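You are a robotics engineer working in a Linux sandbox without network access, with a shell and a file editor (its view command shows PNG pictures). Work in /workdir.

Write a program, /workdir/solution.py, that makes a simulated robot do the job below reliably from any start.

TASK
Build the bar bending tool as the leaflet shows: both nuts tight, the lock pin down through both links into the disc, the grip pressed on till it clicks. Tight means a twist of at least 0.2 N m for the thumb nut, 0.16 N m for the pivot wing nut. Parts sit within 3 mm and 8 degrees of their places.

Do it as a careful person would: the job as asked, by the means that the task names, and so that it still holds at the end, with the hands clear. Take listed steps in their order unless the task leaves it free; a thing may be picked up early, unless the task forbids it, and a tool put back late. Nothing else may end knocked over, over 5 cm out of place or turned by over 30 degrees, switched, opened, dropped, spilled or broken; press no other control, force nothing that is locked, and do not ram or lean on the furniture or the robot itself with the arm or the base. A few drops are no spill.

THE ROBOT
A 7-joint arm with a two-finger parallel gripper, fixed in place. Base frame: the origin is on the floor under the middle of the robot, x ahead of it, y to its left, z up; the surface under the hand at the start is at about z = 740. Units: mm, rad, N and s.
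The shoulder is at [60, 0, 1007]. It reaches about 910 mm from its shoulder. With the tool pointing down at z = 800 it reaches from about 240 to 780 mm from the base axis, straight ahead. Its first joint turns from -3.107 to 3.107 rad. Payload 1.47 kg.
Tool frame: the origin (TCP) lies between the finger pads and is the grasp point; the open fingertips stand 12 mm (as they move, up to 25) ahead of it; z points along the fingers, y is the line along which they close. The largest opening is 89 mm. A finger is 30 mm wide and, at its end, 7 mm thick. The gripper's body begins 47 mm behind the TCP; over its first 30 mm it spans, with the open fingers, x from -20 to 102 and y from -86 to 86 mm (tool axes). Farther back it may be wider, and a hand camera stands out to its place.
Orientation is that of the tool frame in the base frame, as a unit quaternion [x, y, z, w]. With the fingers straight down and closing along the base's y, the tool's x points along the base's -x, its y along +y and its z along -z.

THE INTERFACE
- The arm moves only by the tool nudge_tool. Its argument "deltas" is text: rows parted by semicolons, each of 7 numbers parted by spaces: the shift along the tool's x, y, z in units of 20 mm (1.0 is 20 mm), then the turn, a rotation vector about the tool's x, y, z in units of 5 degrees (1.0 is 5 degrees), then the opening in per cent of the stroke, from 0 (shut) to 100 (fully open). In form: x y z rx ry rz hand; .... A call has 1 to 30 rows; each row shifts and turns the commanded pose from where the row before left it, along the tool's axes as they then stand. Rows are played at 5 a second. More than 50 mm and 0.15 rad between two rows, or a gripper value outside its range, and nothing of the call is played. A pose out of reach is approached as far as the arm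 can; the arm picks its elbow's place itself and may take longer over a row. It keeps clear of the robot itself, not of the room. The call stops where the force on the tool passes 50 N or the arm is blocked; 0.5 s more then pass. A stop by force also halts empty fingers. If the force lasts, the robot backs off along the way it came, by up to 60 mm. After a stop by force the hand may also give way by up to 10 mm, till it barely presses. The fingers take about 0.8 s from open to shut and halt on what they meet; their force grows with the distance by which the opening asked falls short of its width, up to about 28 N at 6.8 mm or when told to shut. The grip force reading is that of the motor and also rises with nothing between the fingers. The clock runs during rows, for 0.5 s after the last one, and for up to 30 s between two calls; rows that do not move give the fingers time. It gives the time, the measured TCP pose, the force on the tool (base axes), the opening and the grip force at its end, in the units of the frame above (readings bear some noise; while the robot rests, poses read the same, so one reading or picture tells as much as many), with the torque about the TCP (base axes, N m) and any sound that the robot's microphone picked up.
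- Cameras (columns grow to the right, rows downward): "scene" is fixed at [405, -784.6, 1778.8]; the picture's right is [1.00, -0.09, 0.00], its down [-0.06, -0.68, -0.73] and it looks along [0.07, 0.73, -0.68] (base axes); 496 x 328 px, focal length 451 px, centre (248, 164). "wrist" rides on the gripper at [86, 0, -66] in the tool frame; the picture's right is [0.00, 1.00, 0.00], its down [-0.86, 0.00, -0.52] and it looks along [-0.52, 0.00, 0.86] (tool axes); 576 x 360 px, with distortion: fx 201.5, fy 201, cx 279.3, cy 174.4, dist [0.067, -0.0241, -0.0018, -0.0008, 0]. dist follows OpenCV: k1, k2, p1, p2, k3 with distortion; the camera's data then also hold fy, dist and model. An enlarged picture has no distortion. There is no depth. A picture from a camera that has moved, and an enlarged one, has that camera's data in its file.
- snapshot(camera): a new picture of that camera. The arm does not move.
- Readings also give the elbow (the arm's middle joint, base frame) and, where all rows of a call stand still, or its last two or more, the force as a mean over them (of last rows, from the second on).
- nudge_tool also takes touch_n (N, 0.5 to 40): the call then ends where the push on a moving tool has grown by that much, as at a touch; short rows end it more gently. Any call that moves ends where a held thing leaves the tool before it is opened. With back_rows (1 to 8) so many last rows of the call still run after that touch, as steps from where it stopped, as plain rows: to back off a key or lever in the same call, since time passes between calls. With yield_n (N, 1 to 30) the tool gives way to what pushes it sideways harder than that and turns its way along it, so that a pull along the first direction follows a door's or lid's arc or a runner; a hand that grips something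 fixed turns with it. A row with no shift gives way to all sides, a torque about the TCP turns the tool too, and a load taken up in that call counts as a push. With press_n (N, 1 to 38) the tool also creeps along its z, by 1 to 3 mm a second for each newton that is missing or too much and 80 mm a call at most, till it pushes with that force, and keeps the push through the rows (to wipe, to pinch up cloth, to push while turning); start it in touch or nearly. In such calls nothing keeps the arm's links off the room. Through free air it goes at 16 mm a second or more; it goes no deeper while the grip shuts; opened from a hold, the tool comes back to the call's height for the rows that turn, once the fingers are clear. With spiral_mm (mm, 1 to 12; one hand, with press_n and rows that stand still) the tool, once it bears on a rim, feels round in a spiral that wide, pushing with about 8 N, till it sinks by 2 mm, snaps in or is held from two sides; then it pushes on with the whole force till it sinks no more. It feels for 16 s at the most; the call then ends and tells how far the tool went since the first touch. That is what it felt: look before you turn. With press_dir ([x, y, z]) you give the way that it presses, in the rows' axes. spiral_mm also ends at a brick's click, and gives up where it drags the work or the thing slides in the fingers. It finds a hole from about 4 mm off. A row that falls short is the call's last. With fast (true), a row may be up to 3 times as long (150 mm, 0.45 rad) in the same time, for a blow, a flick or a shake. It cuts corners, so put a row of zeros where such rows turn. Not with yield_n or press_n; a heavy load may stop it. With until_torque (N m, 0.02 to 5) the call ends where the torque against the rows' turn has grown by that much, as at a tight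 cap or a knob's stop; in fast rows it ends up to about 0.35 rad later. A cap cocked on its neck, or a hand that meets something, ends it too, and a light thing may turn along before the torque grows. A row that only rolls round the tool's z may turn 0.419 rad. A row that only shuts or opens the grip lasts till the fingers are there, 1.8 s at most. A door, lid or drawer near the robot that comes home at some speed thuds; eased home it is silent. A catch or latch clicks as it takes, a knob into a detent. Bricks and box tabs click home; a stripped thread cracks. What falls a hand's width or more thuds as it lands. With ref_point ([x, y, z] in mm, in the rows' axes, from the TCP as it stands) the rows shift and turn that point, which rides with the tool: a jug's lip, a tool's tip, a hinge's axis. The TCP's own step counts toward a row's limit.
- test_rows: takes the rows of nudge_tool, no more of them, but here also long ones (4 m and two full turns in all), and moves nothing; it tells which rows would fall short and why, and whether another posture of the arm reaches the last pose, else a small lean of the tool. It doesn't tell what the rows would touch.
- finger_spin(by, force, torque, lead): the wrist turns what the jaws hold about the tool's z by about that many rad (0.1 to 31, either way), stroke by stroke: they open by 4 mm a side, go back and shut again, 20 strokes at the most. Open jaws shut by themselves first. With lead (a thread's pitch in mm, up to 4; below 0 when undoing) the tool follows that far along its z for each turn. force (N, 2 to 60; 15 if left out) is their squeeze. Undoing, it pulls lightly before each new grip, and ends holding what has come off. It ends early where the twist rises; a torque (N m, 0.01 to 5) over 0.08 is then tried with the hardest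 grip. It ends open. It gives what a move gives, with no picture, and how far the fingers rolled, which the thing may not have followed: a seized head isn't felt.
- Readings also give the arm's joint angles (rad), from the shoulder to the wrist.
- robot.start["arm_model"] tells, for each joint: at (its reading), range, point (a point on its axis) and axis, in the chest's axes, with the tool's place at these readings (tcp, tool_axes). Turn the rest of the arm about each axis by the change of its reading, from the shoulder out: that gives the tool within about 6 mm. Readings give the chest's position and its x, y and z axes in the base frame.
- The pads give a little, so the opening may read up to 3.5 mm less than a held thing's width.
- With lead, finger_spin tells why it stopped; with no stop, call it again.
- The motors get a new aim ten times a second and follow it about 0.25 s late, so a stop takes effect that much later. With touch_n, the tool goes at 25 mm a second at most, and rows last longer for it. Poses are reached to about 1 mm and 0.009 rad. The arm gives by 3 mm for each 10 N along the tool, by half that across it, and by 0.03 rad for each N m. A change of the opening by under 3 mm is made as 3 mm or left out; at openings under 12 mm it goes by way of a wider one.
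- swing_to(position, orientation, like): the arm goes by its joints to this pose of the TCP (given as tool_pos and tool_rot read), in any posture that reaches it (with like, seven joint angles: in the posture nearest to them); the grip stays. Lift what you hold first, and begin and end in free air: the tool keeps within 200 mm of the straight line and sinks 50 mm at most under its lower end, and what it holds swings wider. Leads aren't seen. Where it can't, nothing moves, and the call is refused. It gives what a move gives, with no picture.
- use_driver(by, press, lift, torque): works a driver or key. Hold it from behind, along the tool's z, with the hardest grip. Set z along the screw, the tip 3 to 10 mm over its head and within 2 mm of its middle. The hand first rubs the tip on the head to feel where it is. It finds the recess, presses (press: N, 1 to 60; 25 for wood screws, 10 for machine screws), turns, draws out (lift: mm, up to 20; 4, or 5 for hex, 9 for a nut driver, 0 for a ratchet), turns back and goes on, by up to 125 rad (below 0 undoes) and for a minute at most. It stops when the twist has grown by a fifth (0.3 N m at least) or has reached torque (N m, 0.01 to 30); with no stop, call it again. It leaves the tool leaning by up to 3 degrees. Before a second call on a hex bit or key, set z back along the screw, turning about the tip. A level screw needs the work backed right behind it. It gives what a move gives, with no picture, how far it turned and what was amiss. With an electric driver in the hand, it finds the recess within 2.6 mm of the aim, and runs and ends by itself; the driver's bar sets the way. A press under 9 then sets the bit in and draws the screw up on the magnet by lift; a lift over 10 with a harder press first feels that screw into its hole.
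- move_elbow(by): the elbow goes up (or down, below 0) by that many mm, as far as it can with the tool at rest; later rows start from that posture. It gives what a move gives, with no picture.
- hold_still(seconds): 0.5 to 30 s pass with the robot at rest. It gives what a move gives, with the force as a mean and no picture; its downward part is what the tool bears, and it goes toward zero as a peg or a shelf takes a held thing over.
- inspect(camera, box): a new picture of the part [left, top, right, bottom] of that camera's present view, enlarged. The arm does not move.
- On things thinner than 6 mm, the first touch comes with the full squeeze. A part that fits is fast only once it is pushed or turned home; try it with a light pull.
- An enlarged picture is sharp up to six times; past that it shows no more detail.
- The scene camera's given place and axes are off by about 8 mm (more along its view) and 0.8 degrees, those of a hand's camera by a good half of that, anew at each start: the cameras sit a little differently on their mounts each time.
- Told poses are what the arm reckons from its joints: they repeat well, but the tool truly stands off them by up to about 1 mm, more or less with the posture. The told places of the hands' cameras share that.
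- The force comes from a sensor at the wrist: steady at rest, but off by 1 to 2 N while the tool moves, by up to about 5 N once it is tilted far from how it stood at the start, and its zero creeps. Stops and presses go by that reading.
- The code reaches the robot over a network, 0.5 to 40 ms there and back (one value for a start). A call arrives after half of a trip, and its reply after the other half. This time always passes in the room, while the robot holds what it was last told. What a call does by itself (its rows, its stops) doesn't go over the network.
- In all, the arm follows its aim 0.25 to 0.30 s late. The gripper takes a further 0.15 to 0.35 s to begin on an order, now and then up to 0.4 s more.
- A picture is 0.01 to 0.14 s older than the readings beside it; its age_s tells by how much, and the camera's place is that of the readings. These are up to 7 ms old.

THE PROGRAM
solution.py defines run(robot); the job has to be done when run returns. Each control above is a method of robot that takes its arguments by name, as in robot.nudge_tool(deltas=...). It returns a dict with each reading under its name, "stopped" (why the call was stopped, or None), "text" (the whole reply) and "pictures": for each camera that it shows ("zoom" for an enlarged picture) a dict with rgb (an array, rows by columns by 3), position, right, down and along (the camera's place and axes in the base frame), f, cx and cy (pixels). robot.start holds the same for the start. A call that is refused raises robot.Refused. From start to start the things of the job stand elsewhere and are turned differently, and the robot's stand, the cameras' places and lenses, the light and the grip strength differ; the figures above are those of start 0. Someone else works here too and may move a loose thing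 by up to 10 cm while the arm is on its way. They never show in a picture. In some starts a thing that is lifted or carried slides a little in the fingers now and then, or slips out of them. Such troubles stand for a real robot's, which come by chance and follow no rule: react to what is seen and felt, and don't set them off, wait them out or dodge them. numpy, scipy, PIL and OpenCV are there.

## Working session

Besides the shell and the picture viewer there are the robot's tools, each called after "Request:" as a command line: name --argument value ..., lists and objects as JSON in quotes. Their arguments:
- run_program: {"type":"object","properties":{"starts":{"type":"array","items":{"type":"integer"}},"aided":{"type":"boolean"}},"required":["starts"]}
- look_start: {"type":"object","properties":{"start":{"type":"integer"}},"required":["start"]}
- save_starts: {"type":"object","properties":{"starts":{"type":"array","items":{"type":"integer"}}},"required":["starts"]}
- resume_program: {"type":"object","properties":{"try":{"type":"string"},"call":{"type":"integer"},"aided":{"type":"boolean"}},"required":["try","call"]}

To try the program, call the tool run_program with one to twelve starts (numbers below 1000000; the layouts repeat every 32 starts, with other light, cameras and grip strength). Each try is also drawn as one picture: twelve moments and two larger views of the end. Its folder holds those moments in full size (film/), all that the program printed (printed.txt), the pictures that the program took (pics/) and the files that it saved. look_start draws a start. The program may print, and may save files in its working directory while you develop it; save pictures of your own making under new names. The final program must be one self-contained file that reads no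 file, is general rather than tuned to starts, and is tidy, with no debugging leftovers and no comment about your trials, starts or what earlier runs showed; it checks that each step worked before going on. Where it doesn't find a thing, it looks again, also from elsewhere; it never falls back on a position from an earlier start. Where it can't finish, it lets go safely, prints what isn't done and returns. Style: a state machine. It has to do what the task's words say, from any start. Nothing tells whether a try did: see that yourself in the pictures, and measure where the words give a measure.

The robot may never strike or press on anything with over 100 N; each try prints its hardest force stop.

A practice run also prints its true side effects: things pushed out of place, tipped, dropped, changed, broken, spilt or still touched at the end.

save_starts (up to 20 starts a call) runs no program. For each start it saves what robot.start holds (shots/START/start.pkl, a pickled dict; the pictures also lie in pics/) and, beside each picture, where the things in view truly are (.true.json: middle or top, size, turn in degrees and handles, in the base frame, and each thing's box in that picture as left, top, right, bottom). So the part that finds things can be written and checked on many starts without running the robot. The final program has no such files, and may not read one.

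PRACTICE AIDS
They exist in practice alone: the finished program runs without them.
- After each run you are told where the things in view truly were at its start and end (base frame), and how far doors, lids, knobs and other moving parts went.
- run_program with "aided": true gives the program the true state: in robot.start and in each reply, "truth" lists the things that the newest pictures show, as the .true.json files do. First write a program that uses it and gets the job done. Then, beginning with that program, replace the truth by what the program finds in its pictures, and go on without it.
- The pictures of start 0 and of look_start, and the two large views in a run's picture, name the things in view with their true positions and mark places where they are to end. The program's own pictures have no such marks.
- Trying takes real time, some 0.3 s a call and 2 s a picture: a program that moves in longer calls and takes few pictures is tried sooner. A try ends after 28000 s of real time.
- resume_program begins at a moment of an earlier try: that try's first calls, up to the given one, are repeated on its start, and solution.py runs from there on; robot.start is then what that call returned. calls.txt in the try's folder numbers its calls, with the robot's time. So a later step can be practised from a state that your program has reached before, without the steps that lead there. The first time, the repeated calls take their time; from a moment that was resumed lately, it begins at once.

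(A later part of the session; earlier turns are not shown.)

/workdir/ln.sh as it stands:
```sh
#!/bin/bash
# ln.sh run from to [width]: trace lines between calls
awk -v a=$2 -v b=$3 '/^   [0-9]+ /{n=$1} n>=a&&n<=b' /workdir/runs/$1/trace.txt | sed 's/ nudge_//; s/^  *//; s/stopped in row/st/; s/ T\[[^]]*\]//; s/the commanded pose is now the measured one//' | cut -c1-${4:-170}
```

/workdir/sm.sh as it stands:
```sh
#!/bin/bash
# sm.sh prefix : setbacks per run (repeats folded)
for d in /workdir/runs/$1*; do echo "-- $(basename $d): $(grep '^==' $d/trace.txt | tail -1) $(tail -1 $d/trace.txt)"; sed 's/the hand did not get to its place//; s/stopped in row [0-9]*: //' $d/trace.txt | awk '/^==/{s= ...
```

Request:
run_program --starts '[52,77,79,65,67,69,70,72,73,75,76,78]' --aided true

```text
start 52: the program ran to its end; ended at 1035 s after 594 calls; force stops 0; side effects: none; picture: runs/035_start52/film.png
truly, at the start (base frame, mm): bender base middle [513.0, -181.0, 783.0], turned -104.0 degrees; anvil block middle [363.0, -183.0, 751.0], turned 93.0 degrees; plain stop pin middle [585.0, 235.0, 771.0], turned -90.0 degrees; plain stop pin middle [585.0, 195.0, 771.0], turned -90.0 degrees; stop roller middle [321.0, 101.0, 753.0], turned 1.0 degrees; stop roller middle [639.0, 202.0, 753.0], turned -120.0 degrees; lever link middle [624.0, -460.0, 744.0], turned 5.0 degrees; lever link middle [333.0, -407.0, 744.0], turned 93.0 degrees; large former middle [752.0, 145.0, 752.0], turned 29.0 degrees; shouldered pin middle [392.0, 104.0, 760.0], turned 179.0 degrees; shouldered pin middle [378.0, -119.0, 760.0], turned 46.0 degrees; shouldered pin middle [509.0, 52.0, 760.0], turned -6.0 degrees; pressure roller middle [448.0, 129.0,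 752.0], turned -117.0 degrees; lever handle middle [470.0, -482.0, 771.0], turned 113.0 degrees; thrust washer middle [387.0, 288.0, 744.0], turned -64.0 degrees; lock pin middle [653.0, 120.0, 747.0], turned -93.0 degrees
truly, at the end (base frame, mm): bender base middle [513.0, -181.0, 783.0], turned -104.0 degrees; anvil block middle [480.0, -106.0, 775.0], turned -104.0 degrees; plain stop pin middle [476.0, -160.0, 775.0], turned -135.0 degrees; plain stop pin middle [576.0, -100.0, 775.0], turned -119.0 degrees; stop roller middle [576.0, -100.0, 777.0], turned -29.0 degrees; stop roller middle [476.0, -160.0, 777.0], turned 68.0 degrees; lever link middle [510.0, -190.0, 800.0], turned -104.0 degrees; lever link middle [511.0, -190.0, 768.0], turned -104.0 degrees; large former middle [526.0, -130.0, 784.0], turned -45.0 degrees; shouldered pin middle [515.0, -173.0, 784.0], turned 61.0 degrees; shouldered pin middle [502.0, -223.0, 784.0], turned 32.0 degrees; shouldered pin middle [495.0, -250.0, 784.0], turned -113.0 degrees; pressure roller middle [515.0, -173.0, 784.0], turned 153.0 degrees; lever handle middle [489.0, -277.0, 803.0], turned -104.0 degrees; thrust washer middle [526.0, -130.0, 808.0], turned -123.0 degrees; lock pin middle [510.0, -193.0, 787.0], turned 116.0 degrees
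The bending tool is built.

start 77: the program ran to its end; ended at 1059 s after 598 calls; force stops 0; side effects: none; picture: runs/035_start77/film.png
truly, at the start (base frame, mm): bender base middle [483.0, -193.0, 783.0], turned -91.0 degrees; anvil block middle [315.0, -202.0, 751.0], turned 5.0 degrees; plain stop pin middle [535.0, 185.0, 771.0], turned -90.0 degrees; plain stop pin middle [535.0, 145.0, 771.0], turned -90.0 degrees; stop roller middle [595.0, 24.0, 753.0], turned 81.0 degrees; stop roller middle [285.0, -20.0, 753.0], turned 43.0 degrees; lever link middle [417.0, -413.0, 744.0], turned -34.0 degrees; lever link middle [283.0, -606.0, 744.0], turned 94.0 degrees; large former middle [284.0, 169.0, 752.0], turned 167.0 degrees; shouldered pin middle [307.0, 244.0, 760.0], turned -40.0 degrees; shouldered pin middle [291.0, 98.0, 760.0], turned 53.0 degrees; shouldered pin middle [399.0, 186.0, 760.0], turned 108.0 degrees; pressure roller middle [434.0, 125.0, 752.0], turned 3.0 degrees; lever handle middle [515.0, -582.0, 771.0], turned -93.0 degrees; thrust washer middle [626.0, 104.0, 744.0], turned -164.0 degrees; lock pin middle [366.0, -18.0, 747.0], turned -109.0 degrees
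truly, at the end (base frame, mm): bender base middle [483.0, -193.0, 783.0], turned -91.0 degrees; anvil block middle [435.0, -128.0, 775.0], turned -91.0 degrees; plain stop pin middle [442.0, -181.0, 775.0], turned -103.0 degrees; plain stop pin middle [526.0, -101.0, 775.0], turned -135.0 degrees; stop roller middle [442.0, -181.0, 777.0], turned 21.0 degrees; stop roller middle [526.0, -101.0, 777.0], turned -4.0 degrees; lever link middle [483.0, -203.0, 768.0], turned -91.0 degrees; lever link middle [482.0, -203.0, 800.0], turned -91.0 degrees; large former middle [484.0, -141.0, 784.0], turned 120.0 degrees; shouldered pin middle [483.0, -186.0, 784.0], turned -176.0 degrees; shouldered pin middle [481.0, -265.0, 784.0], turned -68.0 degrees; shouldered pin middle [481.0, -237.0, 784.0], turned 47.0 degrees; pressure roller middle [483.0, -186.0, 784.0], turned -104.0 degrees; lever handle middle [480.0, -292.0, 803.0], turned -91.0 degrees; thrust washer middle [484.0, -141.0, 808.0], turned 89.0 degrees; lock pin middle [483.0, -207.0, 787.0], turned 92.0 degrees
The bending tool is built.

start 79: the program ran to its end; ended at 1297 s after 680 calls; force stops 0; side effects: none; picture: runs/035_start79/film.png
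truly, at the start (base frame, mm): bender base middle [249.0, -409.0, 783.0], turned -133.0 degrees; anvil block middle [350.0, -231.0, 751.0], turned 161.0 degrees; plain stop pin middle [612.0, -175.0, 771.0], turned -141.0 degrees; plain stop pin middle [581.0, -200.0, 771.0], turned -141.0 degrees; stop roller middle [383.0, -152.0, 753.0], turned 10.0 degrees; stop roller middle [687.0, -327.0, 753.0], turned -116.0 degrees; lever link middle [67.0, -766.0, 744.0], turned 91.0 degrees; lever link middle [147.0, -674.0, 744.0], turned 126.0 degrees; large former middle [459.0, -136.0, 752.0], turned 40.0 degrees; shouldered pin middle [514.0, -66.0, 760.0], turned 124.0 degrees; shouldered pin middle [558.0, -357.0, 760.0], turned -99.0 degrees; shouldered pin middle [359.0, -88.0, 760.0], turned -77.0 degrees; pressure roller middle [623.0, -378.0, 752.0], turned 167.0 degrees; lever handle middle [-27.0, -549.0, 771.0], turned -120.0 degrees; thrust washer middle [222.0, -234.0, 744.0], turned 120.0 degrees; lock pin middle [114.0, -346.0, 747.0], turned 89.0 degrees
truly, at the end (base frame, mm): bender base middle [249.0, -409.0, 783.0], turned -133.0 degrees; anvil block middle [256.0, -328.0, 775.0], turned 47.0 degrees; plain stop pin middle [342.0, -368.0, 775.0], turned -178.0 degrees; plain stop pin middle [227.0, -373.0, 775.0], turned 167.0 degrees; stop roller middle [342.0, -368.0, 777.0], turned -18.0 degrees; stop roller middle [227.0, -372.0, 777.0], turned 43.0 degrees; lever link middle [242.0, -415.0, 800.0], turned -134.0 degrees; lever link middle [242.0, -415.0, 768.0], turned -134.0 degrees; large former middle [284.0, -371.0, 784.0], turned -15.0 degrees; shouldered pin middle [218.0, -439.0, 784.0], turned 57.0 degrees; shouldered pin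 middle [199.0, -460.0, 784.0], turned 103.0 degrees; shouldered pin middle [254.0, -403.0, 784.0], turned 169.0 degrees; pressure roller middle [254.0, -403.0, 784.0], turned 21.0 degrees; lever handle middle [181.0, -480.0, 803.0], turned -132.0 degrees; thrust washer middle [285.0, -370.0, 808.0], turned 46.0 degrees; lock pin middle [239.0, -418.0, 787.0], turned 139.0 degrees
The bending tool is built.

start 65: the program ran to its end; ended at 1037 s after 591 calls; force stops 0; side effects: none; picture: runs/035_start65/film.png
truly, at the start (base frame, mm): bender base middle [538.0, 220.0, 783.0], turned -42.0 degrees; anvil block middle [193.0, 431.0, 751.0], turned -70.0 degrees; plain stop pin middle [283.0, 544.0, 771.0], turned -45.0 degrees; plain stop pin middle [311.0, 516.0, 771.0], turned -45.0 degrees; stop roller middle [395.0, 324.0, 753.0], turned 157.0 degrees; stop roller middle [147.0, 309.0, 753.0], turned 142.0 degrees; lever link middle [837.0, 26.0, 744.0], turned 99.0 degrees; lever link middle [612.0, -93.0, 744.0], turned -60.0 degrees; large former middle [426.0, 97.0, 752.0], turned -78.0 degrees; shouldered pin middle [478.0, 393.0, 760.0], turned -42.0 degrees; shouldered pin middle [297.0, 368.0, 760.0], turned -89.0 degrees; shouldered pin middle [494.0, 605.0, 760.0], turned -10.0 degrees; pressure roller middle [435.0, 599.0, 752.0], turned -15.0 degrees; lever handle middle [732.0, -60.0, 771.0], turned -44.0 degrees; thrust washer middle [344.0, 406.0, 744.0], turned -43.0 degrees; lock pin middle [218.0, 573.0, 747.0], turned -69.0 degrees
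truly, at the end (base frame, mm): bender base middle [538.0, 220.0, 783.0], turned -42.0 degrees; anvil block middle [457.0, 225.0, 775.0], turned 138.0 degrees; plain stop pin middle [502.0, 197.0, 775.0], turned -75.0 degrees; plain stop pin middle [496.0, 313.0, 775.0], turned -72.0 degrees; stop roller middle [502.0, 197.0, 777.0], turned 71.0 degrees; stop roller middle [496.0, 313.0, 777.0], turned 100.0 degrees; lever link middle [545.0, 213.0, 800.0], turned -42.0 degrees; lever link middle [545.0, 213.0, 768.0], turned -42.0 degrees; large former middle [499.0, 255.0, 784.0], turned -61.0 degrees; shouldered pin middle [571.0, 190.0, 784.0], turned 9.0 degrees; shouldered pin middle [533.0, 225.0, 784.0], turned 170.0 degrees; shouldered pin middle [592.0, 171.0, 784.0], turned 128.0 degrees; pressure roller middle [533.0, 225.0, 784.0], turned -147.0 degrees; lever handle middle [611.0, 153.0, 803.0], turned -43.0 degrees; thrust washer middle [499.0, 254.0, 808.0], turned -146.0 degrees; lock pin middle [548.0, 211.0, 787.0], turned -31.0 degrees
The bending tool is built.

start 67: the program ran to its end; ended at 962 s after 555 calls; force stops 0; side effects: none; picture: runs/035_start67/film.png
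truly, at the start (base frame, mm): bender base middle [452.0, 42.0, 783.0], turned -88.0 degrees; anvil block middle [456.0, 303.0, 751.0], turned 108.0 degrees; plain stop pin middle [544.0, 433.0, 771.0], turned -93.0 degrees; plain stop pin middle [542.0, 394.0, 771.0], turned -93.0 degrees; stop roller middle [416.0, 231.0, 753.0], turned -176.0 degrees; stop roller middle [380.0, 463.0, 753.0], turned 53.0 degrees; lever link middle [329.0, -371.0, 744.0], turned -158.0 degrees; lever link middle [329.0, -78.0, 744.0], turned -89.0 degrees; large former middle [721.0, 307.0, 752.0], turned -59.0 degrees; shouldered pin middle [713.0, 425.0, 760.0], turned 43.0 degrees; shouldered pin middle [498.0, 491.0, 760.0], turned -65.0 degrees; shouldered pin middle [273.0, 37.0, 760.0], turned 12.0 degrees; pressure roller middle [275.0, 308.0, 752.0], turned -122.0 degrees; lever handle middle [397.0, -229.0, 771.0], turned 41.0 degrees; thrust washer middle [327.0, 446.0, 744.0], turned 106.0 degrees; lock pin middle [436.0, 431.0, 747.0], turned -173.0 degrees
truly, at the end (base frame, mm): bender base middle [452.0, 42.0, 783.0], turned -88.0 degrees; anvil block middle [399.0, 105.0, 775.0], turned 92.0 degrees; plain stop pin middle [489.0, 137.0, 775.0], turned -133.0 degrees; plain stop pin middle [410.0, 52.0, 775.0], turned -133.0 degrees; stop roller middle [489.0, 137.0, 777.0], turned 173.0 degrees; stop roller middle [410.0, 53.0, 777.0], turned -80.0 degrees; lever link middle [452.0, 33.0, 800.0], turned -88.0 degrees; lever link middle [453.0, 33.0, 768.0], turned -88.0 degrees; large former middle [449.0, 94.0, 784.0], turned 168.0 degrees; shouldered pin middle [455.0, -29.0, 784.0], turned -105.0 degrees; shouldered pin middle [452.0, 50.0, 784.0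], turned -18.0 degrees; shouldered pin middle [453.0, -1.0, 784.0], turned -2.0 degrees; pressure roller middle [452.0, 50.0, 784.0], turned 120.0 degrees; lever handle middle [456.0, -56.0, 803.0], turned -88.0 degrees; thrust washer middle [450.0, 95.0, 808.0], turned 137.0 degrees; lock pin middle [452.0, 29.0, 787.0], turned 163.0 degrees
The bending tool is built.

start 69: the program ran to its end; ended at 997 s after 567 calls; force stops 0; side effects: none; picture: runs/035_start69/film.png
truly, at the start (base frame, mm): bender base middle [583.0, 289.0, 783.0], turned -44.0 degrees; anvil block middle [195.0, 518.0, 751.0], turned 42.0 degrees; plain stop pin middle [351.0, 626.0, 771.0], turned -44.0 degrees; plain stop pin middle [380.0, 598.0, 771.0], turned -44.0 degrees; stop roller middle [295.0, 471.0, 753.0], turned 143.0 degrees; stop roller middle [212.0, 433.0, 753.0], turned -153.0 degrees; lever link middle [607.0, 67.0, 744.0], turned -131.0 degrees; lever link middle [823.0, 226.0, 744.0], turned 52.0 degrees; large former middle [373.0, 450.0, 752.0], turned 46.0 degrees; shouldered pin middle [243.0, 382.0, 760.0], turned -140.0 degrees; shouldered pin middle [302.0, 605.0, 760.0], turned 155.0 degrees; shouldered pin middle [247.0, 550.0, 760.0], turned 32.0 degrees; pressure roller middle [402.0, 305.0, 752.0], turned -64.0 degrees; lever handle middle [806.0, 58.0, 771.0], turned -5.0 degrees; thrust washer middle [406.0, 729.0, 744.0], turned 107.0 degrees; lock pin middle [454.0, 216.0, 747.0], turned -138.0 degrees
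truly, at the end (base frame, mm): bender base middle [583.0, 289.0, 783.0], turned -44.0 degrees; anvil block middle [502.0, 298.0, 775.0], turned -44.0 degrees; plain stop pin middle [546.0, 268.0, 775.0], turned -60.0 degrees; plain stop pin middle [545.0, 384.0, 775.0], turned -56.0 degrees; stop roller middle [545.0, 383.0, 777.0], turned 128.0 degrees; stop roller middle [546.0, 268.0, 777.0], turned 102.0 degrees; lever link middle [590.0, 282.0, 768.0], turned -44.0 degrees; lever link middle [590.0, 282.0, 800.0], turned -45.0 degrees; large former middle [546.0, 326.0, 784.0], turned 16.0 degrees; shouldered pin middle [615.0, 258.0, 784.0], turned -167.0 degrees; shouldered pin middle [635.0, 238.0, 784.0], turned 54.0 degrees; shouldered pin middle [578.0, 294.0, 784.0], turned -87.0 degrees; pressure roller middle [578.0, 294.0, 784.0], turned -123.0 degrees; lever handle middle [654.0, 220.0, 803.0], turned -45.0 degrees; thrust washer middle [545.0, 325.0, 808.0], turned 1.0 degrees; lock pin middle [593.0, 279.0, 787.0], turned 154.0 degrees
The bending tool is built.

start 70: the program ran to its end; ended at 1218 s after 654 calls; force stops 0; side effects: none; picture: runs/035_start70/film.png
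truly, at the start (base frame, mm): bender base middle [631.0, 202.0, 783.0], turned -49.0 degrees; anvil block middle [353.0, 258.0, 751.0], turned -64.0 degrees; plain stop pin middle [354.0, 544.0, 771.0], turned -45.0 degrees; plain stop pin middle [382.0, 516.0, 771.0], turned -45.0 degrees; stop roller middle [417.0, 290.0, 753.0], turned 88.0 degrees; stop roller middle [317.0, 338.0, 753.0], turned 119.0 degrees; lever link middle [791.0, -48.0, 744.0], turned 132.0 degrees; lever link middle [900.0, 135.0, 744.0], turned 89.0 degrees; large former middle [382.0, 173.0, 752.0], turned 61.0 degrees; shouldered pin middle [422.0, 608.0, 760.0], turned -159.0 degrees; shouldered pin middle [303.0, 388.0, 760.0], turned -114.0 degrees; shouldered pin middle [225.0, 462.0, 760.0], turned 63.0 degrees; pressure roller middle [467.0, 645.0, 752.0], turned -78.0 degrees; lever handle middle [629.0, -32.0, 771.0], turned -173.0 degrees; thrust washer middle [478.0, 542.0, 744.0], turned -62.0 degrees; lock pin middle [438.0, 107.0, 747.0], turned -13.0 degrees
truly, at the end (base frame, mm): bender base middle [631.0, 202.0, 783.0], turned -49.0 degrees; anvil block middle [552.0, 217.0, 775.0], turned 132.0 degrees; plain stop pin middle [600.0, 300.0, 775.0], turned -93.0 degrees; plain stop pin middle [593.0, 184.0, 775.0], turned -60.0 degrees; stop roller middle [600.0, 299.0, 777.0], turned 39.0 degrees; stop roller middle [593.0, 183.0, 777.0], turned 19.0 degrees; lever link middle [638.0, 195.0, 768.0], turned -49.0 degrees; lever link middle [638.0, 194.0, 800.0], turned -49.0 degrees; large former middle [597.0, 241.0, 784.0], turned 88.0 degrees; shouldered pin middle [627.0, 207.0, 784.0], turned 93.0 degrees; shouldered pin middle [660.0, 169.0, 784.0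], turned -161.0 degrees; shouldered pin middle [679.0, 148.0, 784.0], turned -60.0 degrees; pressure roller middle [627.0, 207.0, 784.0], turned 144.0 degrees; lever handle middle [697.0, 128.0, 803.0], turned -48.0 degrees; thrust washer middle [597.0, 241.0, 808.0], turned -142.0 degrees; lock pin middle [640.0, 192.0, 787.0], turned 157.0 degrees
The bending tool is built.

start 72: the program ran to its end; ended at 1124 s after 653 calls; force stops 0; side effects: none; picture: runs/035_start72/film.png
truly, at the start (base frame, mm): bender base middle [519.0, 154.0, 783.0], turned -128.0 degrees; anvil block middle [214.0, 438.0, 751.0], turned 111.0 degrees; plain stop pin middle [283.0, 544.0, 771.0], turned -45.0 degrees; plain stop pin middle [311.0, 516.0, 771.0], turned -45.0 degrees; stop roller middle [339.0, 273.0, 753.0], turned 146.0 degrees; stop roller middle [219.0, 555.0, 753.0], turned 38.0 degrees; lever link middle [693.0, -156.0, 744.0], turned -73.0 degrees; lever link middle [690.0, 57.0, 744.0], turned 47.0 degrees; large former middle [235.0, 340.0, 752.0], turned 52.0 degrees; shouldered pin middle [180.0, 285.0, 760.0], turned 25.0 degrees; shouldered pin middle [394.0, 316.0, 760.0], turned 104.0 degrees; shouldered pin middle [123.0, 453.0, 760.0], turned 163.0 degrees; pressure roller middle [329.0, 146.0, 752.0], turned -117.0 degrees; lever handle middle [859.0, 15.0, 771.0], turned 138.0 degrees; thrust washer middle [150.0, 332.0, 744.0], turned 143.0 degrees; lock pin middle [332.0, 360.0, 747.0], turned 66.0 degrees
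truly, at the end (base frame, mm): bender base middle [519.0, 154.0, 783.0], turned -128.0 degrees; anvil block middle [520.0, 236.0, 775.0], turned 51.0 degrees; plain stop pin middle [494.0, 188.0, 775.0], turned -72.0 degrees; plain stop pin middle [609.0, 202.0, 775.0], turned -84.0 degrees; stop roller middle [609.0, 202.0, 777.0], turned 124.0 degrees; stop roller middle [493.0, 189.0, 777.0], turned 29.0 degrees; lever link middle [513.0, 147.0, 800.0], turned -128.0 degrees; lever link middle [513.0, 147.0, 768.0], turned -128.0 degrees; large former middle [552.0, 195.0, 784.0], turned -32.0 degrees; shouldered pin middle [492.0, 120.0, 784.0], turned -11.0 degrees; shouldered pin middle [475.0, 98.0, 784.0], turned -116.0 degrees; shouldered pin middle [524.0, 160.0, 784.0], turned 140.0 degrees; pressure roller middle [524.0, 160.0, 784.0], turned -96.0 degrees; lever handle middle [458.0, 77.0, 803.0], turned -129.0 degrees; thrust washer middle [552.0, 195.0, 808.0], turned 119.0 degrees; lock pin middle [511.0, 143.0, 787.0], turned -117.0 degrees
The bending tool is built.

start 73: the program ran to its end; ended at 1040 s after 577 calls; force stops 0; side effects: none; picture: runs/035_start73/film.png
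truly, at the start (base frame, mm): bender base middle [523.0, -186.0, 783.0], turned -88.0 degrees; anvil block middle [322.0, 123.0, 751.0], turned -70.0 degrees; plain stop pin middle [585.0, 235.0, 771.0], turned -90.0 degrees; plain stop pin middle [585.0, 195.0, 771.0], turned -90.0 degrees; stop roller middle [652.0, 103.0, 753.0], turned -114.0 degrees; stop roller middle [528.0, 7.0, 753.0], turned 77.0 degrees; lever link middle [714.0, -477.0, 744.0], turned 6.0 degrees; lever link middle [539.0, -485.0, 744.0], turned -8.0 degrees; large former middle [716.0, 144.0, 752.0], turned 89.0 degrees; shouldered pin middle [476.0, 269.0, 760.0], turned -39.0 degrees; shouldered pin middle [373.0, 33.0, 760.0], turned 79.0 degrees; shouldered pin middle [401.0, -80.0, 760.0], turned -129.0 degrees; pressure roller middle [446.0, 146.0, 752.0], turned 22.0 degrees; lever handle middle [361.0, -259.0, 771.0], turned 95.0 degrees; thrust washer middle [423.0, 30.0, 744.0], turned -158.0 degrees; lock pin middle [339.0, -101.0, 747.0], turned 28.0 degrees
truly, at the end (base frame, mm): bender base middle [522.0, -186.0, 783.0], turned -88.0 degrees; anvil block middle [470.0, -124.0, 775.0], turned 92.0 degrees; plain stop pin middle [480.0, -176.0, 775.0], turned -122.0 degrees; plain stop pin middle [560.0, -92.0, 775.0], turned -117.0 degrees; stop roller middle [481.0, -176.0, 777.0], turned 69.0 degrees; stop roller middle [560.0, -91.0, 777.0], turned 64.0 degrees; lever link middle [523.0, -196.0, 800.0], turned -88.0 degrees; lever link middle [523.0, -196.0, 768.0], turned -88.0 degrees; large former middle [520.0, -134.0, 784.0], turned 46.0 degrees; shouldered pin middle [523.0, -231.0, 784.0], turned -99.0 degrees; shouldered pin middle [525.0, -258.0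, 784.0], turned -9.0 degrees; shouldered pin middle [522.0, -179.0, 784.0], turned 158.0 degrees; pressure roller middle [522.0, -179.0, 784.0], turned -81.0 degrees; lever handle middle [526.0, -285.0, 803.0], turned -88.0 degrees; thrust washer middle [520.0, -134.0, 808.0], turned 114.0 degrees; lock pin middle [523.0, -200.0, 787.0], turned 118.0 degrees
The bending tool is built.

start 75: the program ran to its end; ended at 1077 s after 611 calls; force stops 0; side effects: none; picture: runs/035_start75/film.png
truly, at the start (base frame, mm): bender base middle [570.0, -13.0, 783.0], turned 87.0 degrees; anvil block middle [412.0, 384.0, 751.0], turned -30.0 degrees; plain stop pin middle [635.0, 435.0, 771.0], turned -90.0 degrees; plain stop pin middle [635.0, 395.0, 771.0], turned -90.0 degrees; stop roller middle [425.0, 18.0, 753.0], turned 63.0 degrees; stop roller middle [485.0, 451.0, 753.0], turned -77.0 degrees; lever link middle [429.0, -98.0, 744.0], turned -90.0 degrees; lever link middle [585.0, -264.0, 744.0], turned -86.0 degrees; large former middle [384.0, 196.0, 752.0], turned 48.0 degrees; shouldered pin middle [742.0, 294.0, 760.0], turned -59.0 degrees; shouldered pin middle [627.0, 171.0, 760.0], turned -67.0 degrees; shouldered pin middle [515.0, 194.0, 760.0], turned 140.0 degrees; pressure roller middle [495.0, 244.0, 752.0], turned -130.0 degrees; lever handle middle [458.0, -283.0, 771.0], turned 179.0 degrees; thrust washer middle [471.0, 166.0, 744.0], turned -73.0 degrees; lock pin middle [524.0, 373.0, 747.0], turned -85.0 degrees
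truly, at the end (base frame, mm): bender base middle [570.0, -13.0, 783.0], turned 87.0 degrees; anvil block middle [616.0, -81.0, 775.0], turned -94.0 degrees; plain stop pin middle [611.0, -27.0, 775.0], turned -168.0 degrees; plain stop pin middle [524.0, -104.0, 775.0], turned -123.0 degrees; stop roller middle [611.0, -27.0, 777.0], turned -10.0 degrees; stop roller middle [524.0, -104.0, 777.0], turned -140.0 degrees; lever link middle [571.0, -4.0, 800.0], turned 87.0 degrees; lever link middle [571.0, -4.0, 768.0], turned 87.0 degrees; large former middle [568.0, -65.0, 784.0], turned 15.0 degrees; shouldered pin middle [574.0, 58.0, 784.0], turned -153.0 degrees; shouldered pin middle [572.0, 30.0, 784.0], turned -113.0 degrees; shouldered pin middle [570.0, -21.0, 784.0], turned -164.0 degrees; pressure roller middle [570.0, -21.0, 784.0], turned 130.0 degrees; lever handle middle [576.0, 85.0, 803.0], turned 87.0 degrees; thrust washer middle [568.0, -66.0, 808.0], turned 179.0 degrees; lock pin middle [571.0, 0.0, 787.0], turned 53.0 degrees
The bending tool is built.

start 76: the program ran to its end; ended at 1164 s after 646 calls; force stops 0; side effects: none; picture: runs/035_start76/film.png
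truly, at the start (base frame, mm): bender base middle [622.0, -115.0, 783.0], turned -90.0 degrees; anvil block middle [867.0, 177.0, 751.0], turned 92.0 degrees; plain stop pin middle [688.0, 324.0, 771.0], turned -94.0 degrees; plain stop pin middle [686.0, 284.0, 771.0], turned -94.0 degrees; stop roller middle [414.0, -37.0, 753.0], turned 43.0 degrees; stop roller middle [435.0, 253.0, 753.0], turned -103.0 degrees; lever link middle [721.0, -473.0, 744.0], turned 52.0 degrees; lever link middle [606.0, -488.0, 744.0], turned 96.0 degrees; large former middle [535.0, 118.0, 752.0], turned -112.0 degrees; shouldered pin middle [572.0, 338.0, 760.0], turned -173.0 degrees; shouldered pin middle [563.0, 255.0, 760.0], turned -100.0 degrees; shouldered pin middle [448.0, 23.0, 760.0], turned -109.0 degrees; pressure roller middle [754.0, 336.0, 752.0], turned -121.0 degrees; lever handle middle [463.0, -211.0, 771.0], turned -147.0 degrees; thrust washer middle [498.0, 294.0, 744.0], turned 25.0 degrees; lock pin middle [452.0, 153.0, 747.0], turned 93.0 degrees
truly, at the end (base frame, mm): bender base middle [622.0, -115.0, 783.0], turned -90.0 degrees; anvil block middle [571.0, -50.0, 775.0], turned -90.0 degrees; plain stop pin middle [581.0, -104.0, 775.0], turned -123.0 degrees; plain stop pin middle [662.0, -21.0, 775.0], turned -104.0 degrees; stop roller middle [580.0, -104.0, 777.0], turned -22.0 degrees; stop roller middle [662.0, -21.0, 777.0], turned -133.0 degrees; lever link middle [622.0, -125.0, 800.0], turned -90.0 degrees; lever link middle [622.0, -125.0, 768.0], turned -90.0 degrees; large former middle [622.0, -63.0, 784.0], turned -127.0 degrees; shouldered pin middle [623.0, -187.0, 784.0], turned 66.0 degrees; shouldered pin middle [622.0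, -108.0, 784.0], turned 142.0 degrees; shouldered pin middle [622.0, -159.0, 784.0], turned -123.0 degrees; pressure roller middle [622.0, -108.0, 784.0], turned 120.0 degrees; lever handle middle [622.0, -214.0, 803.0], turned -90.0 degrees; thrust washer middle [621.0, -63.0, 808.0], turned -96.0 degrees; lock pin middle [622.0, -128.0, 787.0], turned 109.0 degrees
The bending tool is built.

start 78: the program ran to its end; ended at 1060 s after 588 calls; force stops 0; side effects: none; picture: runs/035_start78/film.png
truly, at the start (base frame, mm): bender base middle [482.0, 201.0, 783.0], turned -47.0 degrees; anvil block middle [152.0, 357.0, 751.0], turned 69.0 degrees; plain stop pin middle [283.0, 544.0, 771.0], turned -45.0 degrees; plain stop pin middle [311.0, 516.0, 771.0], turned -45.0 degrees; stop roller middle [219.0, 434.0, 753.0], turned -18.0 degrees; stop roller middle [461.0, 542.0, 753.0], turned -137.0 degrees; lever link middle [833.0, 157.0, 744.0], turned 7.0 degrees; lever link middle [722.0, 21.0, 744.0], turned 66.0 degrees; large former middle [501.0, 8.0, 752.0], turned -134.0 degrees; shouldered pin middle [274.0, 260.0, 760.0], turned 147.0 degrees; shouldered pin middle [335.0, 176.0, 760.0], turned 120.0 degrees; shouldered pin middle [211.0, 342.0, 760.0], turned 86.0 degrees; pressure roller middle [320.0, 304.0, 752.0], turned 157.0 degrees; lever handle middle [690.0, -164.0, 771.0], turned 102.0 degrees; thrust washer middle [399.0, 582.0, 744.0], turned 47.0 degrees; lock pin middle [135.0, 456.0, 747.0], turned 78.0 degrees
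truly, at the end (base frame, mm): bender base middle [482.0, 201.0, 783.0], turned -47.0 degrees; anvil block middle [402.0, 213.0, 775.0], turned -47.0 degrees; plain stop pin middle [445.0, 182.0, 775.0], turned -77.0 degrees; plain stop pin middle [448.0, 297.0, 775.0], turned -61.0 degrees; stop roller middle [448.0, 298.0, 777.0], turned -50.0 degrees; stop roller middle [444.0, 181.0, 777.0], turned 52.0 degrees; lever link middle [488.0, 194.0, 800.0], turned -47.0 degrees; lever link middle [489.0, 194.0, 768.0], turned -47.0 degrees; large former middle [446.0, 239.0, 784.0], turned -121.0 degrees; shouldered pin middle [512.0, 169.0, 784.0], turned 127.0 degrees; shouldered pin middle [477.0, 207.0, 784.0], turned 43.0 degrees; shouldered pin middle [531.0, 148.0, 784.0], turned -19.0 degrees; pressure roller middle [477.0, 207.0, 784.0], turned 94.0 degrees; lever handle middle [550.0, 129.0, 803.0], turned -46.0 degrees; thrust washer middle [446.0, 239.0, 808.0], turned -61.0 degrees; lock pin middle [491.0, 192.0, 787.0], turned 173.0 degrees
The bending tool is built.
```

```bash
cd /workdir; ./sm.sh 035 8; grep -c "swing_" runs/035*/trace.txt | tr '\n' ' '; grep -h "^tight" runs/035*/trace.txt | cut -c1-150; ls runs/035_start52 runs/035_start52/film
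```

```text
-- 035_start52: == FINISH 20 @593 real 1672.76 cpu 84.14 pics 185
   6 @213 TAKE the fingers did not close on the stop roller
-- 035_start65: == FINISH 20 @590 real 1636.76 cpu 89.60 pics 179
-- 035_start67: == FINISH 20 @554 real 1495.01 cpu 68.05 pics 172
-- 035_start69: == FINISH 20 @566 real 1485.40 cpu 76.58 pics 178
-- 035_start70: == FINISH 20 @653 real 1810.97 cpu 123.66 pics 206
   1 @91 TAKE the small former is not where it was
-- 035_start72: == FINISH 20 @652 real 1743.68 cpu 99.63 pics 196
   8 @275 ALIGN  (the held thing left the tool; the commanded pose is now the measured one)
   10 @320 TAKE the shouldered pin slipped out of the fingers
-- 035_start73: == FINISH 20 @576 real 1551.62 cpu 92.67 pics 185
   6 @216 TAKE the stop roller is not where it was
-- 035_start75: == FINISH 20 @610 real 1650.40 cpu 100.98 pics 189
   13 @341 TAKE the pressure roller is not where it was
-- 035_start76: == FINISH 20 @645 real 1792.66 cpu 110.49 pics 203
-- 035_start77: == FINISH 20 @597 real 1623.78 cpu 83.70 pics 183
   5 @210 CHOOSE a second look does not show the plain stop pin
-- 035_start78: == FINISH 20 @587 real 1583.19 cpu 79.65 pics 185
   1 @82 TAKE the small former slipped out of the fingers
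   3 @135 TAKE the thumb nut slipped out of the fingers
   7 @254 TAKE the stop roller slipped out of the fingers
-- 035_start79: == FINISH 20 @679 real 2218.72 cpu 132.53 pics 202
   4 @183 TAKE the plain stop pin slipped out of the fingers
   7 @273 TAKE the stop roller slipped out of the fingers
   15 @455 ALIGN there is no clear way for the hand
   19 @627 INSERT the grip does not go home
runs/035_start52/trace.txt:0 runs/035_start65/trace.txt:0 runs/035_start67/trace.txt:0 runs/035_start69/trace.txt:0 runs/035_start70/trace.txt:1 runs/035_start72/trace.txt:0 runs/035_start73/trace.txt:0 runs/035_start75/trace.txt:0 runs/035_start76/trace.txt:0 runs/035_start77/trace.txt:0 runs/035_start78/trace.txt:0 runs/035_start79/trace.txt:0 tight 0.01 [0.29 0.4  0.43]
tight 0.01 [ 0.02  0.06  0.05  0.04  0.03  0.01  0.01  0.   -0.01 -0.06  0.01  0.05  0.06  0.09  0.08  0.1   0.11  0.13  0.13  0.14  0.15  0.16  0.19 
tight -0.01 [0.05 0.2  0.22 0.24 0.24 0.23 0.27 0.18 0.35 0.25 0.42]
tight 0.01 [ 0.02 -0.03 -0.01 -0.01 -0.04 -0.04  0.02  0.04  0.06  0.06  0.08  0.08  0.09  0.12  0.11  0.14  0.13  0.15  0.18  0.17  0.19  0.19  0.21 
tight 0.01 [0.29 0.34 0.48]
tight -0.02 [ 0.04  0.03  0.03  0.03  0.02 -0.02  0.01  0.05  0.07  0.08  0.08  0.1   0.11  0.11  0.13  0.14  0.15  0.17  0.18  0.2   0.2   0.22  0.24
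tight 0.00 [0.03 0.03 0.09 0.1  0.13 0.13 0.12 0.05 0.21 0.24 0.26 0.29 0.32]
tight 0.04 [0.14 0.21 0.22 0.24]
tight 0.00 [0.29 0.19 0.32 0.24 0.41]
tight 0.00 [ 0.19  0.19  0.19  0.18  0.17  0.17  0.15  0.16  0.14  0.14  0.12  0.1   0.1   0.08  0.08  0.07  0.04  0.05  0.02  0.02 -0.02 -0.05  0.04 
tight -0.01 [0.09 0.07 0.02 0.   0.09 0.13 0.13 0.16 0.14 0.19 0.21 0.22 0.16 0.21 0.26 0.23 0.24 0.28 0.32]
tight -0.02 [0.06 0.18 0.28 0.3 ]
tight -0.01 [0.32 0.43 0.45]
tight 0.00 [0.14 0.18 0.19 0.21 0.22 0.21 0.23]
tight -0.01 [0.28 0.26 0.32]
tight 0.01 [ 0.16  0.16  0.15  0.13  0.15  0.13  0.13  0.1   0.09  0.09  0.1   0.09  0.08  0.06  0.05  0.04  0.04  0.03  0.02 -0.02  0.    0.04  0.14 
tight 0.02 [0.19 0.24 0.3  0.31]
tight 0.00 [ 0.15  0.16  0.15  0.14  0.13  0.12  0.11  0.1   0.1   0.08  0.06  0.05  0.04  0.04  0.02 -0.02 -0.01  0.08  0.14  0.17  0.18  0.18  0.18 
tight 0.00 [-0.01  0.03  0.09  0.1   0.12  0.14  0.16  0.16  0.18  0.21  0.21  0.25  0.2   0.3   0.21  0.35]
tight 0.01 [ 0.04  0.03  0.03  0.02  0.   -0.01 -0.05 -0.02  0.03  0.05  0.06  0.06  0.09  0.08  0.11  0.13  0.13  0.14  0.16  0.17  0.19  0.19  0.17 
tight 0.02 [0.09 0.27 0.33 0.33]
tight 0.03 [0.19 0.21 0.22 0.22]
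tight 0.00 [0.19 0.21 0.29 0.33]
tight -0.01 [0.27 0.28 0.28]
runs/035_start52:
calls.txt
film
film.png
log.pkl
pics
printed.txt
solution.py
states.pkl
trace.txt

runs/035_start52/film:
00_0s.png
01_43s.png
02_80s.png
03_124s.png
04_188s.png
05_266s.png
06_331s.png
07_462s.png
08_637s.png
09_792s.png
10_926s.png
11_1035s.png
```

View /workdir/runs/035_start52/film.png

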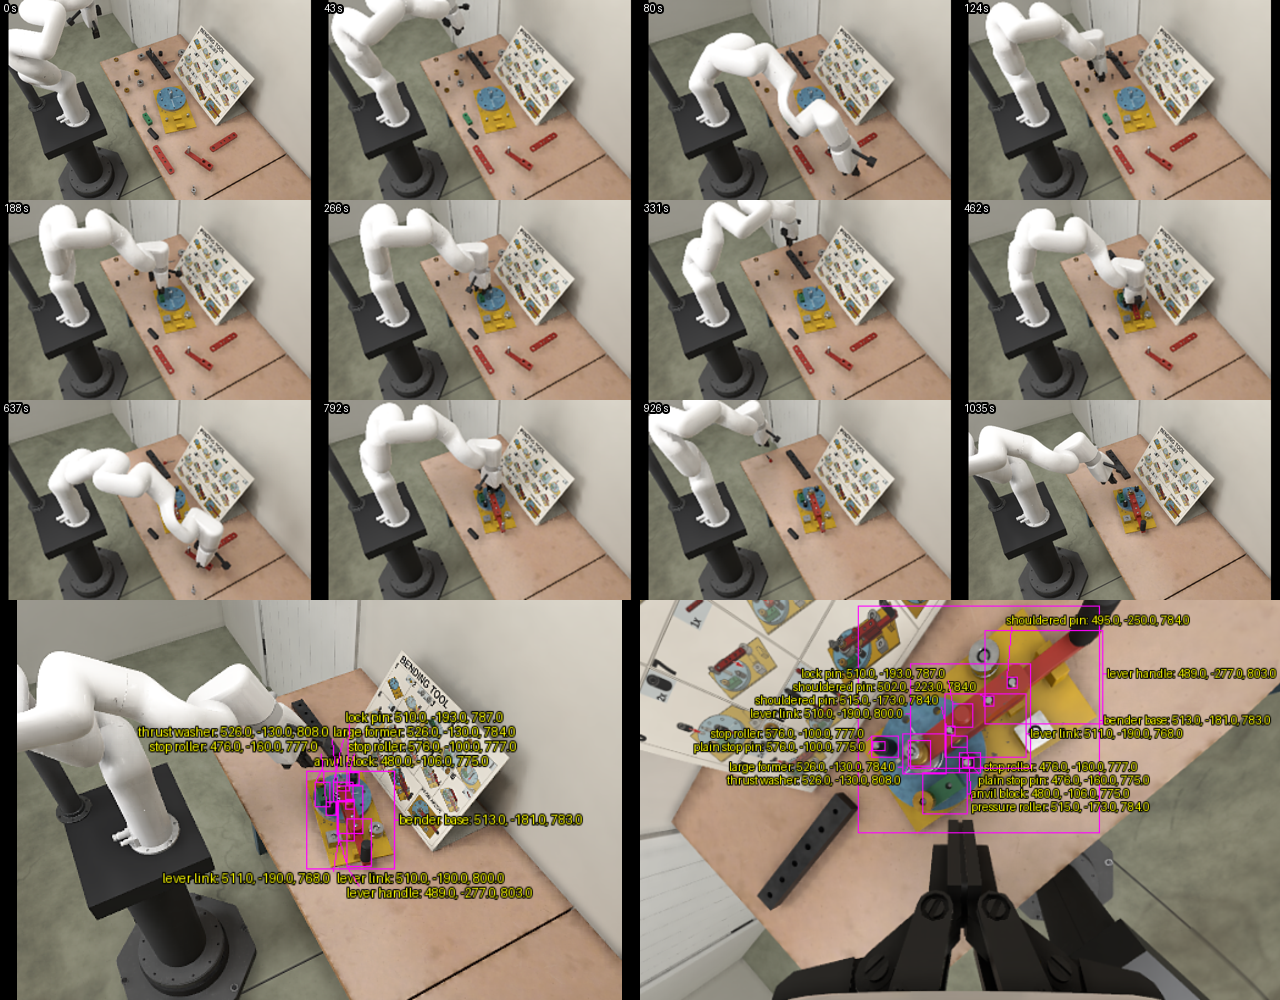

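```bash
cd /workdir && ./ln.sh 035_start79 450 466 150; echo ......; ./ln.sh 035_start79 618 660 150
```

```text
450 t813.0 n6  p[66.5,-711.5,811.4] F[-0.4,0.7,0.7] w38.1/0.0 j7 0.04 
451 pic 157
hover 0.83 [-0.39  0.37  0.  ]
452 t816.7 n15 {touch_n: 5} p[65.7,-711.3,766.4] F[-0.5,0.6,0.3] w38.1/0.0 j7 0.038 
453 t817.9 n1  p[65.8,-711.1,766.2] F[-0.3,1.2,0.1] w27.9/27.8 j7 0.042 
454 t819.6 n6  p[66.5,-711.2,811.4] F[-0.3,0.7,-1.9] w27.9/28.2 j7 0.038 
455 pic 158
in hand 0.72 [ 0.2   0.19 -0.23] [-0.02  0.07 -0.13]
== ALIGN 15 lever link @455
!! ALIGN there is no clear way for the hand
== RECOVER 15 lever link @455
456 t825.2 n13 {touch_n: 20} p[66.9,-710.6,866.9] F[-0.6,0.3,-1.7] w27.9/28.1 j7 0.028 
== ALIGN 15 lever link @456
457 t830.8 n24  p[205.3,-455.9,866.4] F[-0.5,0.6,-2.0] w27.9/27.3 j7 -1.95 
458 t831.8 n2  p[205.3,-455.9,861.8] F[-0.4,0.6,-2.0] w27.9/27.8 j7 -1.943 
459 pic 159
in hand 0.73 [ 0.36 -0.32  0.42] [ 0.01  0.26 -0.04]
460 pic 160
base 0.73 [-0.09 -0.58] 0.06
lever 0.00 0.00 -0.02 [22, 0]
lever -3.00 0.00 -3.02 [23, 0]
lever 3.00 0.00 2.98 [23, 0]
461 t832.9 n1  p[205.4,-456.2,855.3] F[-0.6,0.5,-1.9] w27.9/28.0 j7 -1.937 
== INSERT 15 lever link @461
462 t838.7 n26 {touch_n: 8} p[205.1,-457.0,822.5] F[-0.5,0.8,-0.6] w27.9/28.1 j7 -1.888 
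insert 0 [-0.31 -0.9  -0.2 ]
463 t839.9 n1  p[205.3,-457.0,822.1] F[-0.5,0.6,0.3] w33.5/0.0 j7 -1.881 
464 t842.0 n8  p[205.8,-456.6,882.7] F[-0.5,0.6,0.3] w33.5/0.1 j7 -1.979 
== CHECK 15 lever link @464
465 pic 161
check 0.84 [-0.09 -0.28  0.02] 0.27
466 t847.7 n25  p[214.6,-308.6,936.1] F[-1.1,1.0,0.2] w0.0/23.3 j7 -0.108 
......
618 t1154.3 n15 {touch_n: 5} p[19.4,-517.0,769.5] F[-0.9,1.1,0.1] w36.0/0.1 j7 0.965 
619 t1155.5 n1  p[19.4,-517.1,769.7] F[-1.1,1.2,0.5] w22.3/27.8 j7 0.965 
620 t1157.2 n6  p[19.6,-516.4,814.3] F[-0.8,0.8,-0.1] w22.3/27.7 j7 1.073 
621 pic 196
in hand first 0.42
in hand first 0.42
in hand 0.42 [ 0.81 -0.25 -1.38] [0.02 0.69 0.07]
== ALIGN 19 grip @621
622 t1165.8 n30  p[126.6,-491.5,892.5] F[-1.7,1.2,-0.4] w22.3/27.6 j7 -2.265 
623 t1167.0 n3  p[129.5,-512.5,892.7] F[-1.4,1.5,-0.5] w22.3/28.2 j7 -2.344 
624 t1168.0 n2  p[129.4,-512.6,889.1] F[-1.3,1.4,-0.2] w22.3/28.3 j7 -2.354 
625 pic 197
in hand first 0.54
in hand first 0.54
in hand 0.54 [-0.05 -0.2   0.13] [ 0.04 -0.02  0.09]
626 pic 198
base 0.66 [1.88 0.12] 0.13
lever 0.00 0.48 -1.09 [179, 276]
lever -3.00 0.30 -2.25 [200, 300]
lever 3.00 0.10 3.65 [157, 274]
627 t1171.4 n1  p[131.5,-513.4,882.4] F[-1.4,1.4,-0.4] w22.3/27.4 j7 -2.382 
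== INSERT 19 grip @627
628 t1173.3 n16 {touch_n: 8} p[131.5,-513.5,880.5] F[-1.0,1.8,0.7] w22.3/28.1 j7 -2.386 st 7 TOUCH
insert 0 [-0.63  0.39 33.38]
629 t1174.1 n1  p[131.4,-513.4,883.6] F[-1.4,1.4,-0.3] w22.3/28.4 j7 -2.379 
630 t1176.1 n17 {touch_n: 8} p[131.5,-513.8,880.6] F[-0.9,1.9,0.9] w22.3/28.1 j7 -2.386 st 7 TOUCH
insert 1 [-0.63  0.09 33.48]
631 t1176.9 n1  p[132.4,-514.1,883.7] F[-1.3,1.2,-0.3] w22.3/27.8 j7 -2.377 
632 t1178.9 n17 {touch_n: 8} p[132.2,-514.1,880.4] F[-0.8,1.8,1.2] w22.3/28.1 j7 -2.388 st 7 TOUCH
insert 2 [ 0.07 -0.21 33.28]
633 t1179.7 n1  p[131.8,-514.1,883.7] F[-1.3,1.1,-0.4] w22.3/27.5 j7 -2.381 
634 t1181.7 n17 {touch_n: 8} p[132.1,-513.0,880.3] F[-1.4,1.9,0.9] w22.3/27.9 j7 -2.374 st 7 TOUCH
insert 3 [-0.03  0.89 33.18]
635 t1182.5 n1  p[132.3,-513.2,883.2] F[-1.4,1.5,-0.4] w22.3/28.4 j7 -2.367 
636 t1184.5 n17 {touch_n: 8} p[130.7,-513.9,880.3] F[-1.3,2.2,1.1] w22.3/27.7 j7 -2.379 st 8 TOUCH
insert 4 [-1.43 -0.01 33.18]
637 t1185.3 n1  p[131.3,-512.7,883.5] F[-1.4,1.3,-0.4] w22.3/27.5 j7 -2.374 
638 t1187.3 n17 {touch_n: 8} p[133.0,-514.8,880.5] F[-1.0,2.0,0.8] w22.3/27.8 j7 -2.379 st 7 TOUCH
insert 5 [ 0.87 -0.91 33.38]
639 t1188.1 n1  p[133.0,-514.4,883.4] F[-1.5,1.6,-0.2] w22.3/28.2 j7 -2.372 
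640 t1190.1 n17 {touch_n: 8} p[131.4,-512.7,880.3] F[-1.1,1.8,0.7] w22.3/28.2 j7 -2.381 st 7 TOUCH
insert 6 [-0.73  1.19 33.18]
641 t1190.9 n1  p[131.2,-512.5,883.5] F[-1.4,1.3,-0.3] w22.3/27.4 j7 -2.372 
642 t1193.0 n17 {touch_n: 8} p[130.5,-514.8,880.4] F[-1.3,1.9,0.7] w22.3/27.7 j7 -2.381 st 8 TOUCH
insert 7 [-1.63 -0.91 33.28]
643 t1193.8 n1  p[131.8,-514.9,883.5] F[-1.5,1.5,-0.4] w22.3/27.8 j7 -2.374 
644 t1195.8 n17 {touch_n: 8} p[133.7,-512.8,880.4] F[-0.9,1.9,1.0] w22.3/27.8 j7 -2.377 st 8 TOUCH
insert 8 [ 1.57  1.09 33.28]
645 t1196.6 n1  p[133.3,-512.7,883.6] F[-1.2,1.4,-0.5] w22.3/28.1 j7 -2.37 
646 t1198.7 n17 {touch_n: 8} p[130.3,-513.5,880.5] F[-1.0,2.2,1.0] w22.3/27.9 j7 -2.381 st 8 TOUCH
insert 9 [-1.83  0.39 33.38]
647 t1199.5 n1  p[130.2,-513.5,883.6] F[-1.3,1.3,-0.3] w22.3/28.2 j7 -2.374 
648 t1201.6 n17 {touch_n: 8} p[132.6,-515.3,880.5] F[-1.1,2.0,0.8] w22.3/28.2 j7 -2.379 st 8 TOUCH
insert 10 [ 0.47 -1.41 33.38]
649 t1202.4 n1  p[132.4,-515.2,883.4] F[-1.2,1.4,-0.4] w22.3/27.5 j7 -2.372 
650 t1204.4 n17 {touch_n: 8} p[132.6,-511.8,880.4] F[-1.3,2.2,0.9] w22.3/27.8 j7 -2.386 st 7 TOUCH
insert 11 [ 0.47  2.09 33.28]
651 t1205.2 n1  p[132.3,-512.0,883.6] F[-1.3,1.5,-0.6] w22.3/27.6 j7 -2.379 
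652 t1207.2 n17 {touch_n: 8} p[132.2,-513.8,880.4] F[-1.1,2.3,0.6] w22.3/27.7 j7 -2.384 st 7 TOUCH
insert 12 [ 0.07  0.09 33.28]
653 t1224.4 n4 {press_n: 12,spiral_mm: 3} p[129.9,-513.1,880.6] F[1.4,0.3,7.6] w22.3/27.8 j7 -2.398 the tool went since the first touch: [-2.0,0.9,0.3
spiral [-2.23  0.79 33.48]
654 t1225.2 n1  p[129.1,-511.9,880.5] F[0.5,0.6,4.2] w22.3/27.9 j7 -2.4 
655 t1226.8 n14 {touch_n: 8} p[130.1,-512.5,880.5] F[-1.8,0.9,0.7] w22.3/27.9 j7 -2.381 st 6 TOUCH
insert 13 [-2.03  1.39 33.38]
656 t1244.0 n4 {press_n: 12,spiral_mm: 4} p[124.6,-511.7,880.9] F[-0.5,-1.0,6.5] w22.3/28.1 j7 -2.386 the tool went since the first touch: [-5.2,1.1,0
spiral [-7.53  2.19 33.78]
!! INSERT the grip does not go home
== RECOVER 19 grip @656
657 t1247.0 n12 {touch_n: 20} p[125.7,-510.5,926.0] F[-1.1,1.5,-0.6] w22.3/27.7 j7 -2.248 
== ALIGN 19 grip @657
658 t1248.4 n4  p[132.1,-512.3,892.8] F[-1.4,1.3,-0.3] w22.3/27.5 j7 -2.33 
659 t1249.4 n2  p[132.1,-512.6,888.9] F[-0.8,1.3,-0.1] w22.3/27.3 j7 -2.349 
660 pic 199
in hand first 0.51
in hand first 0.51
in hand 0.51 [-0.29 -0.15  0.08] [ 0.03 -0.08  0.05]
```

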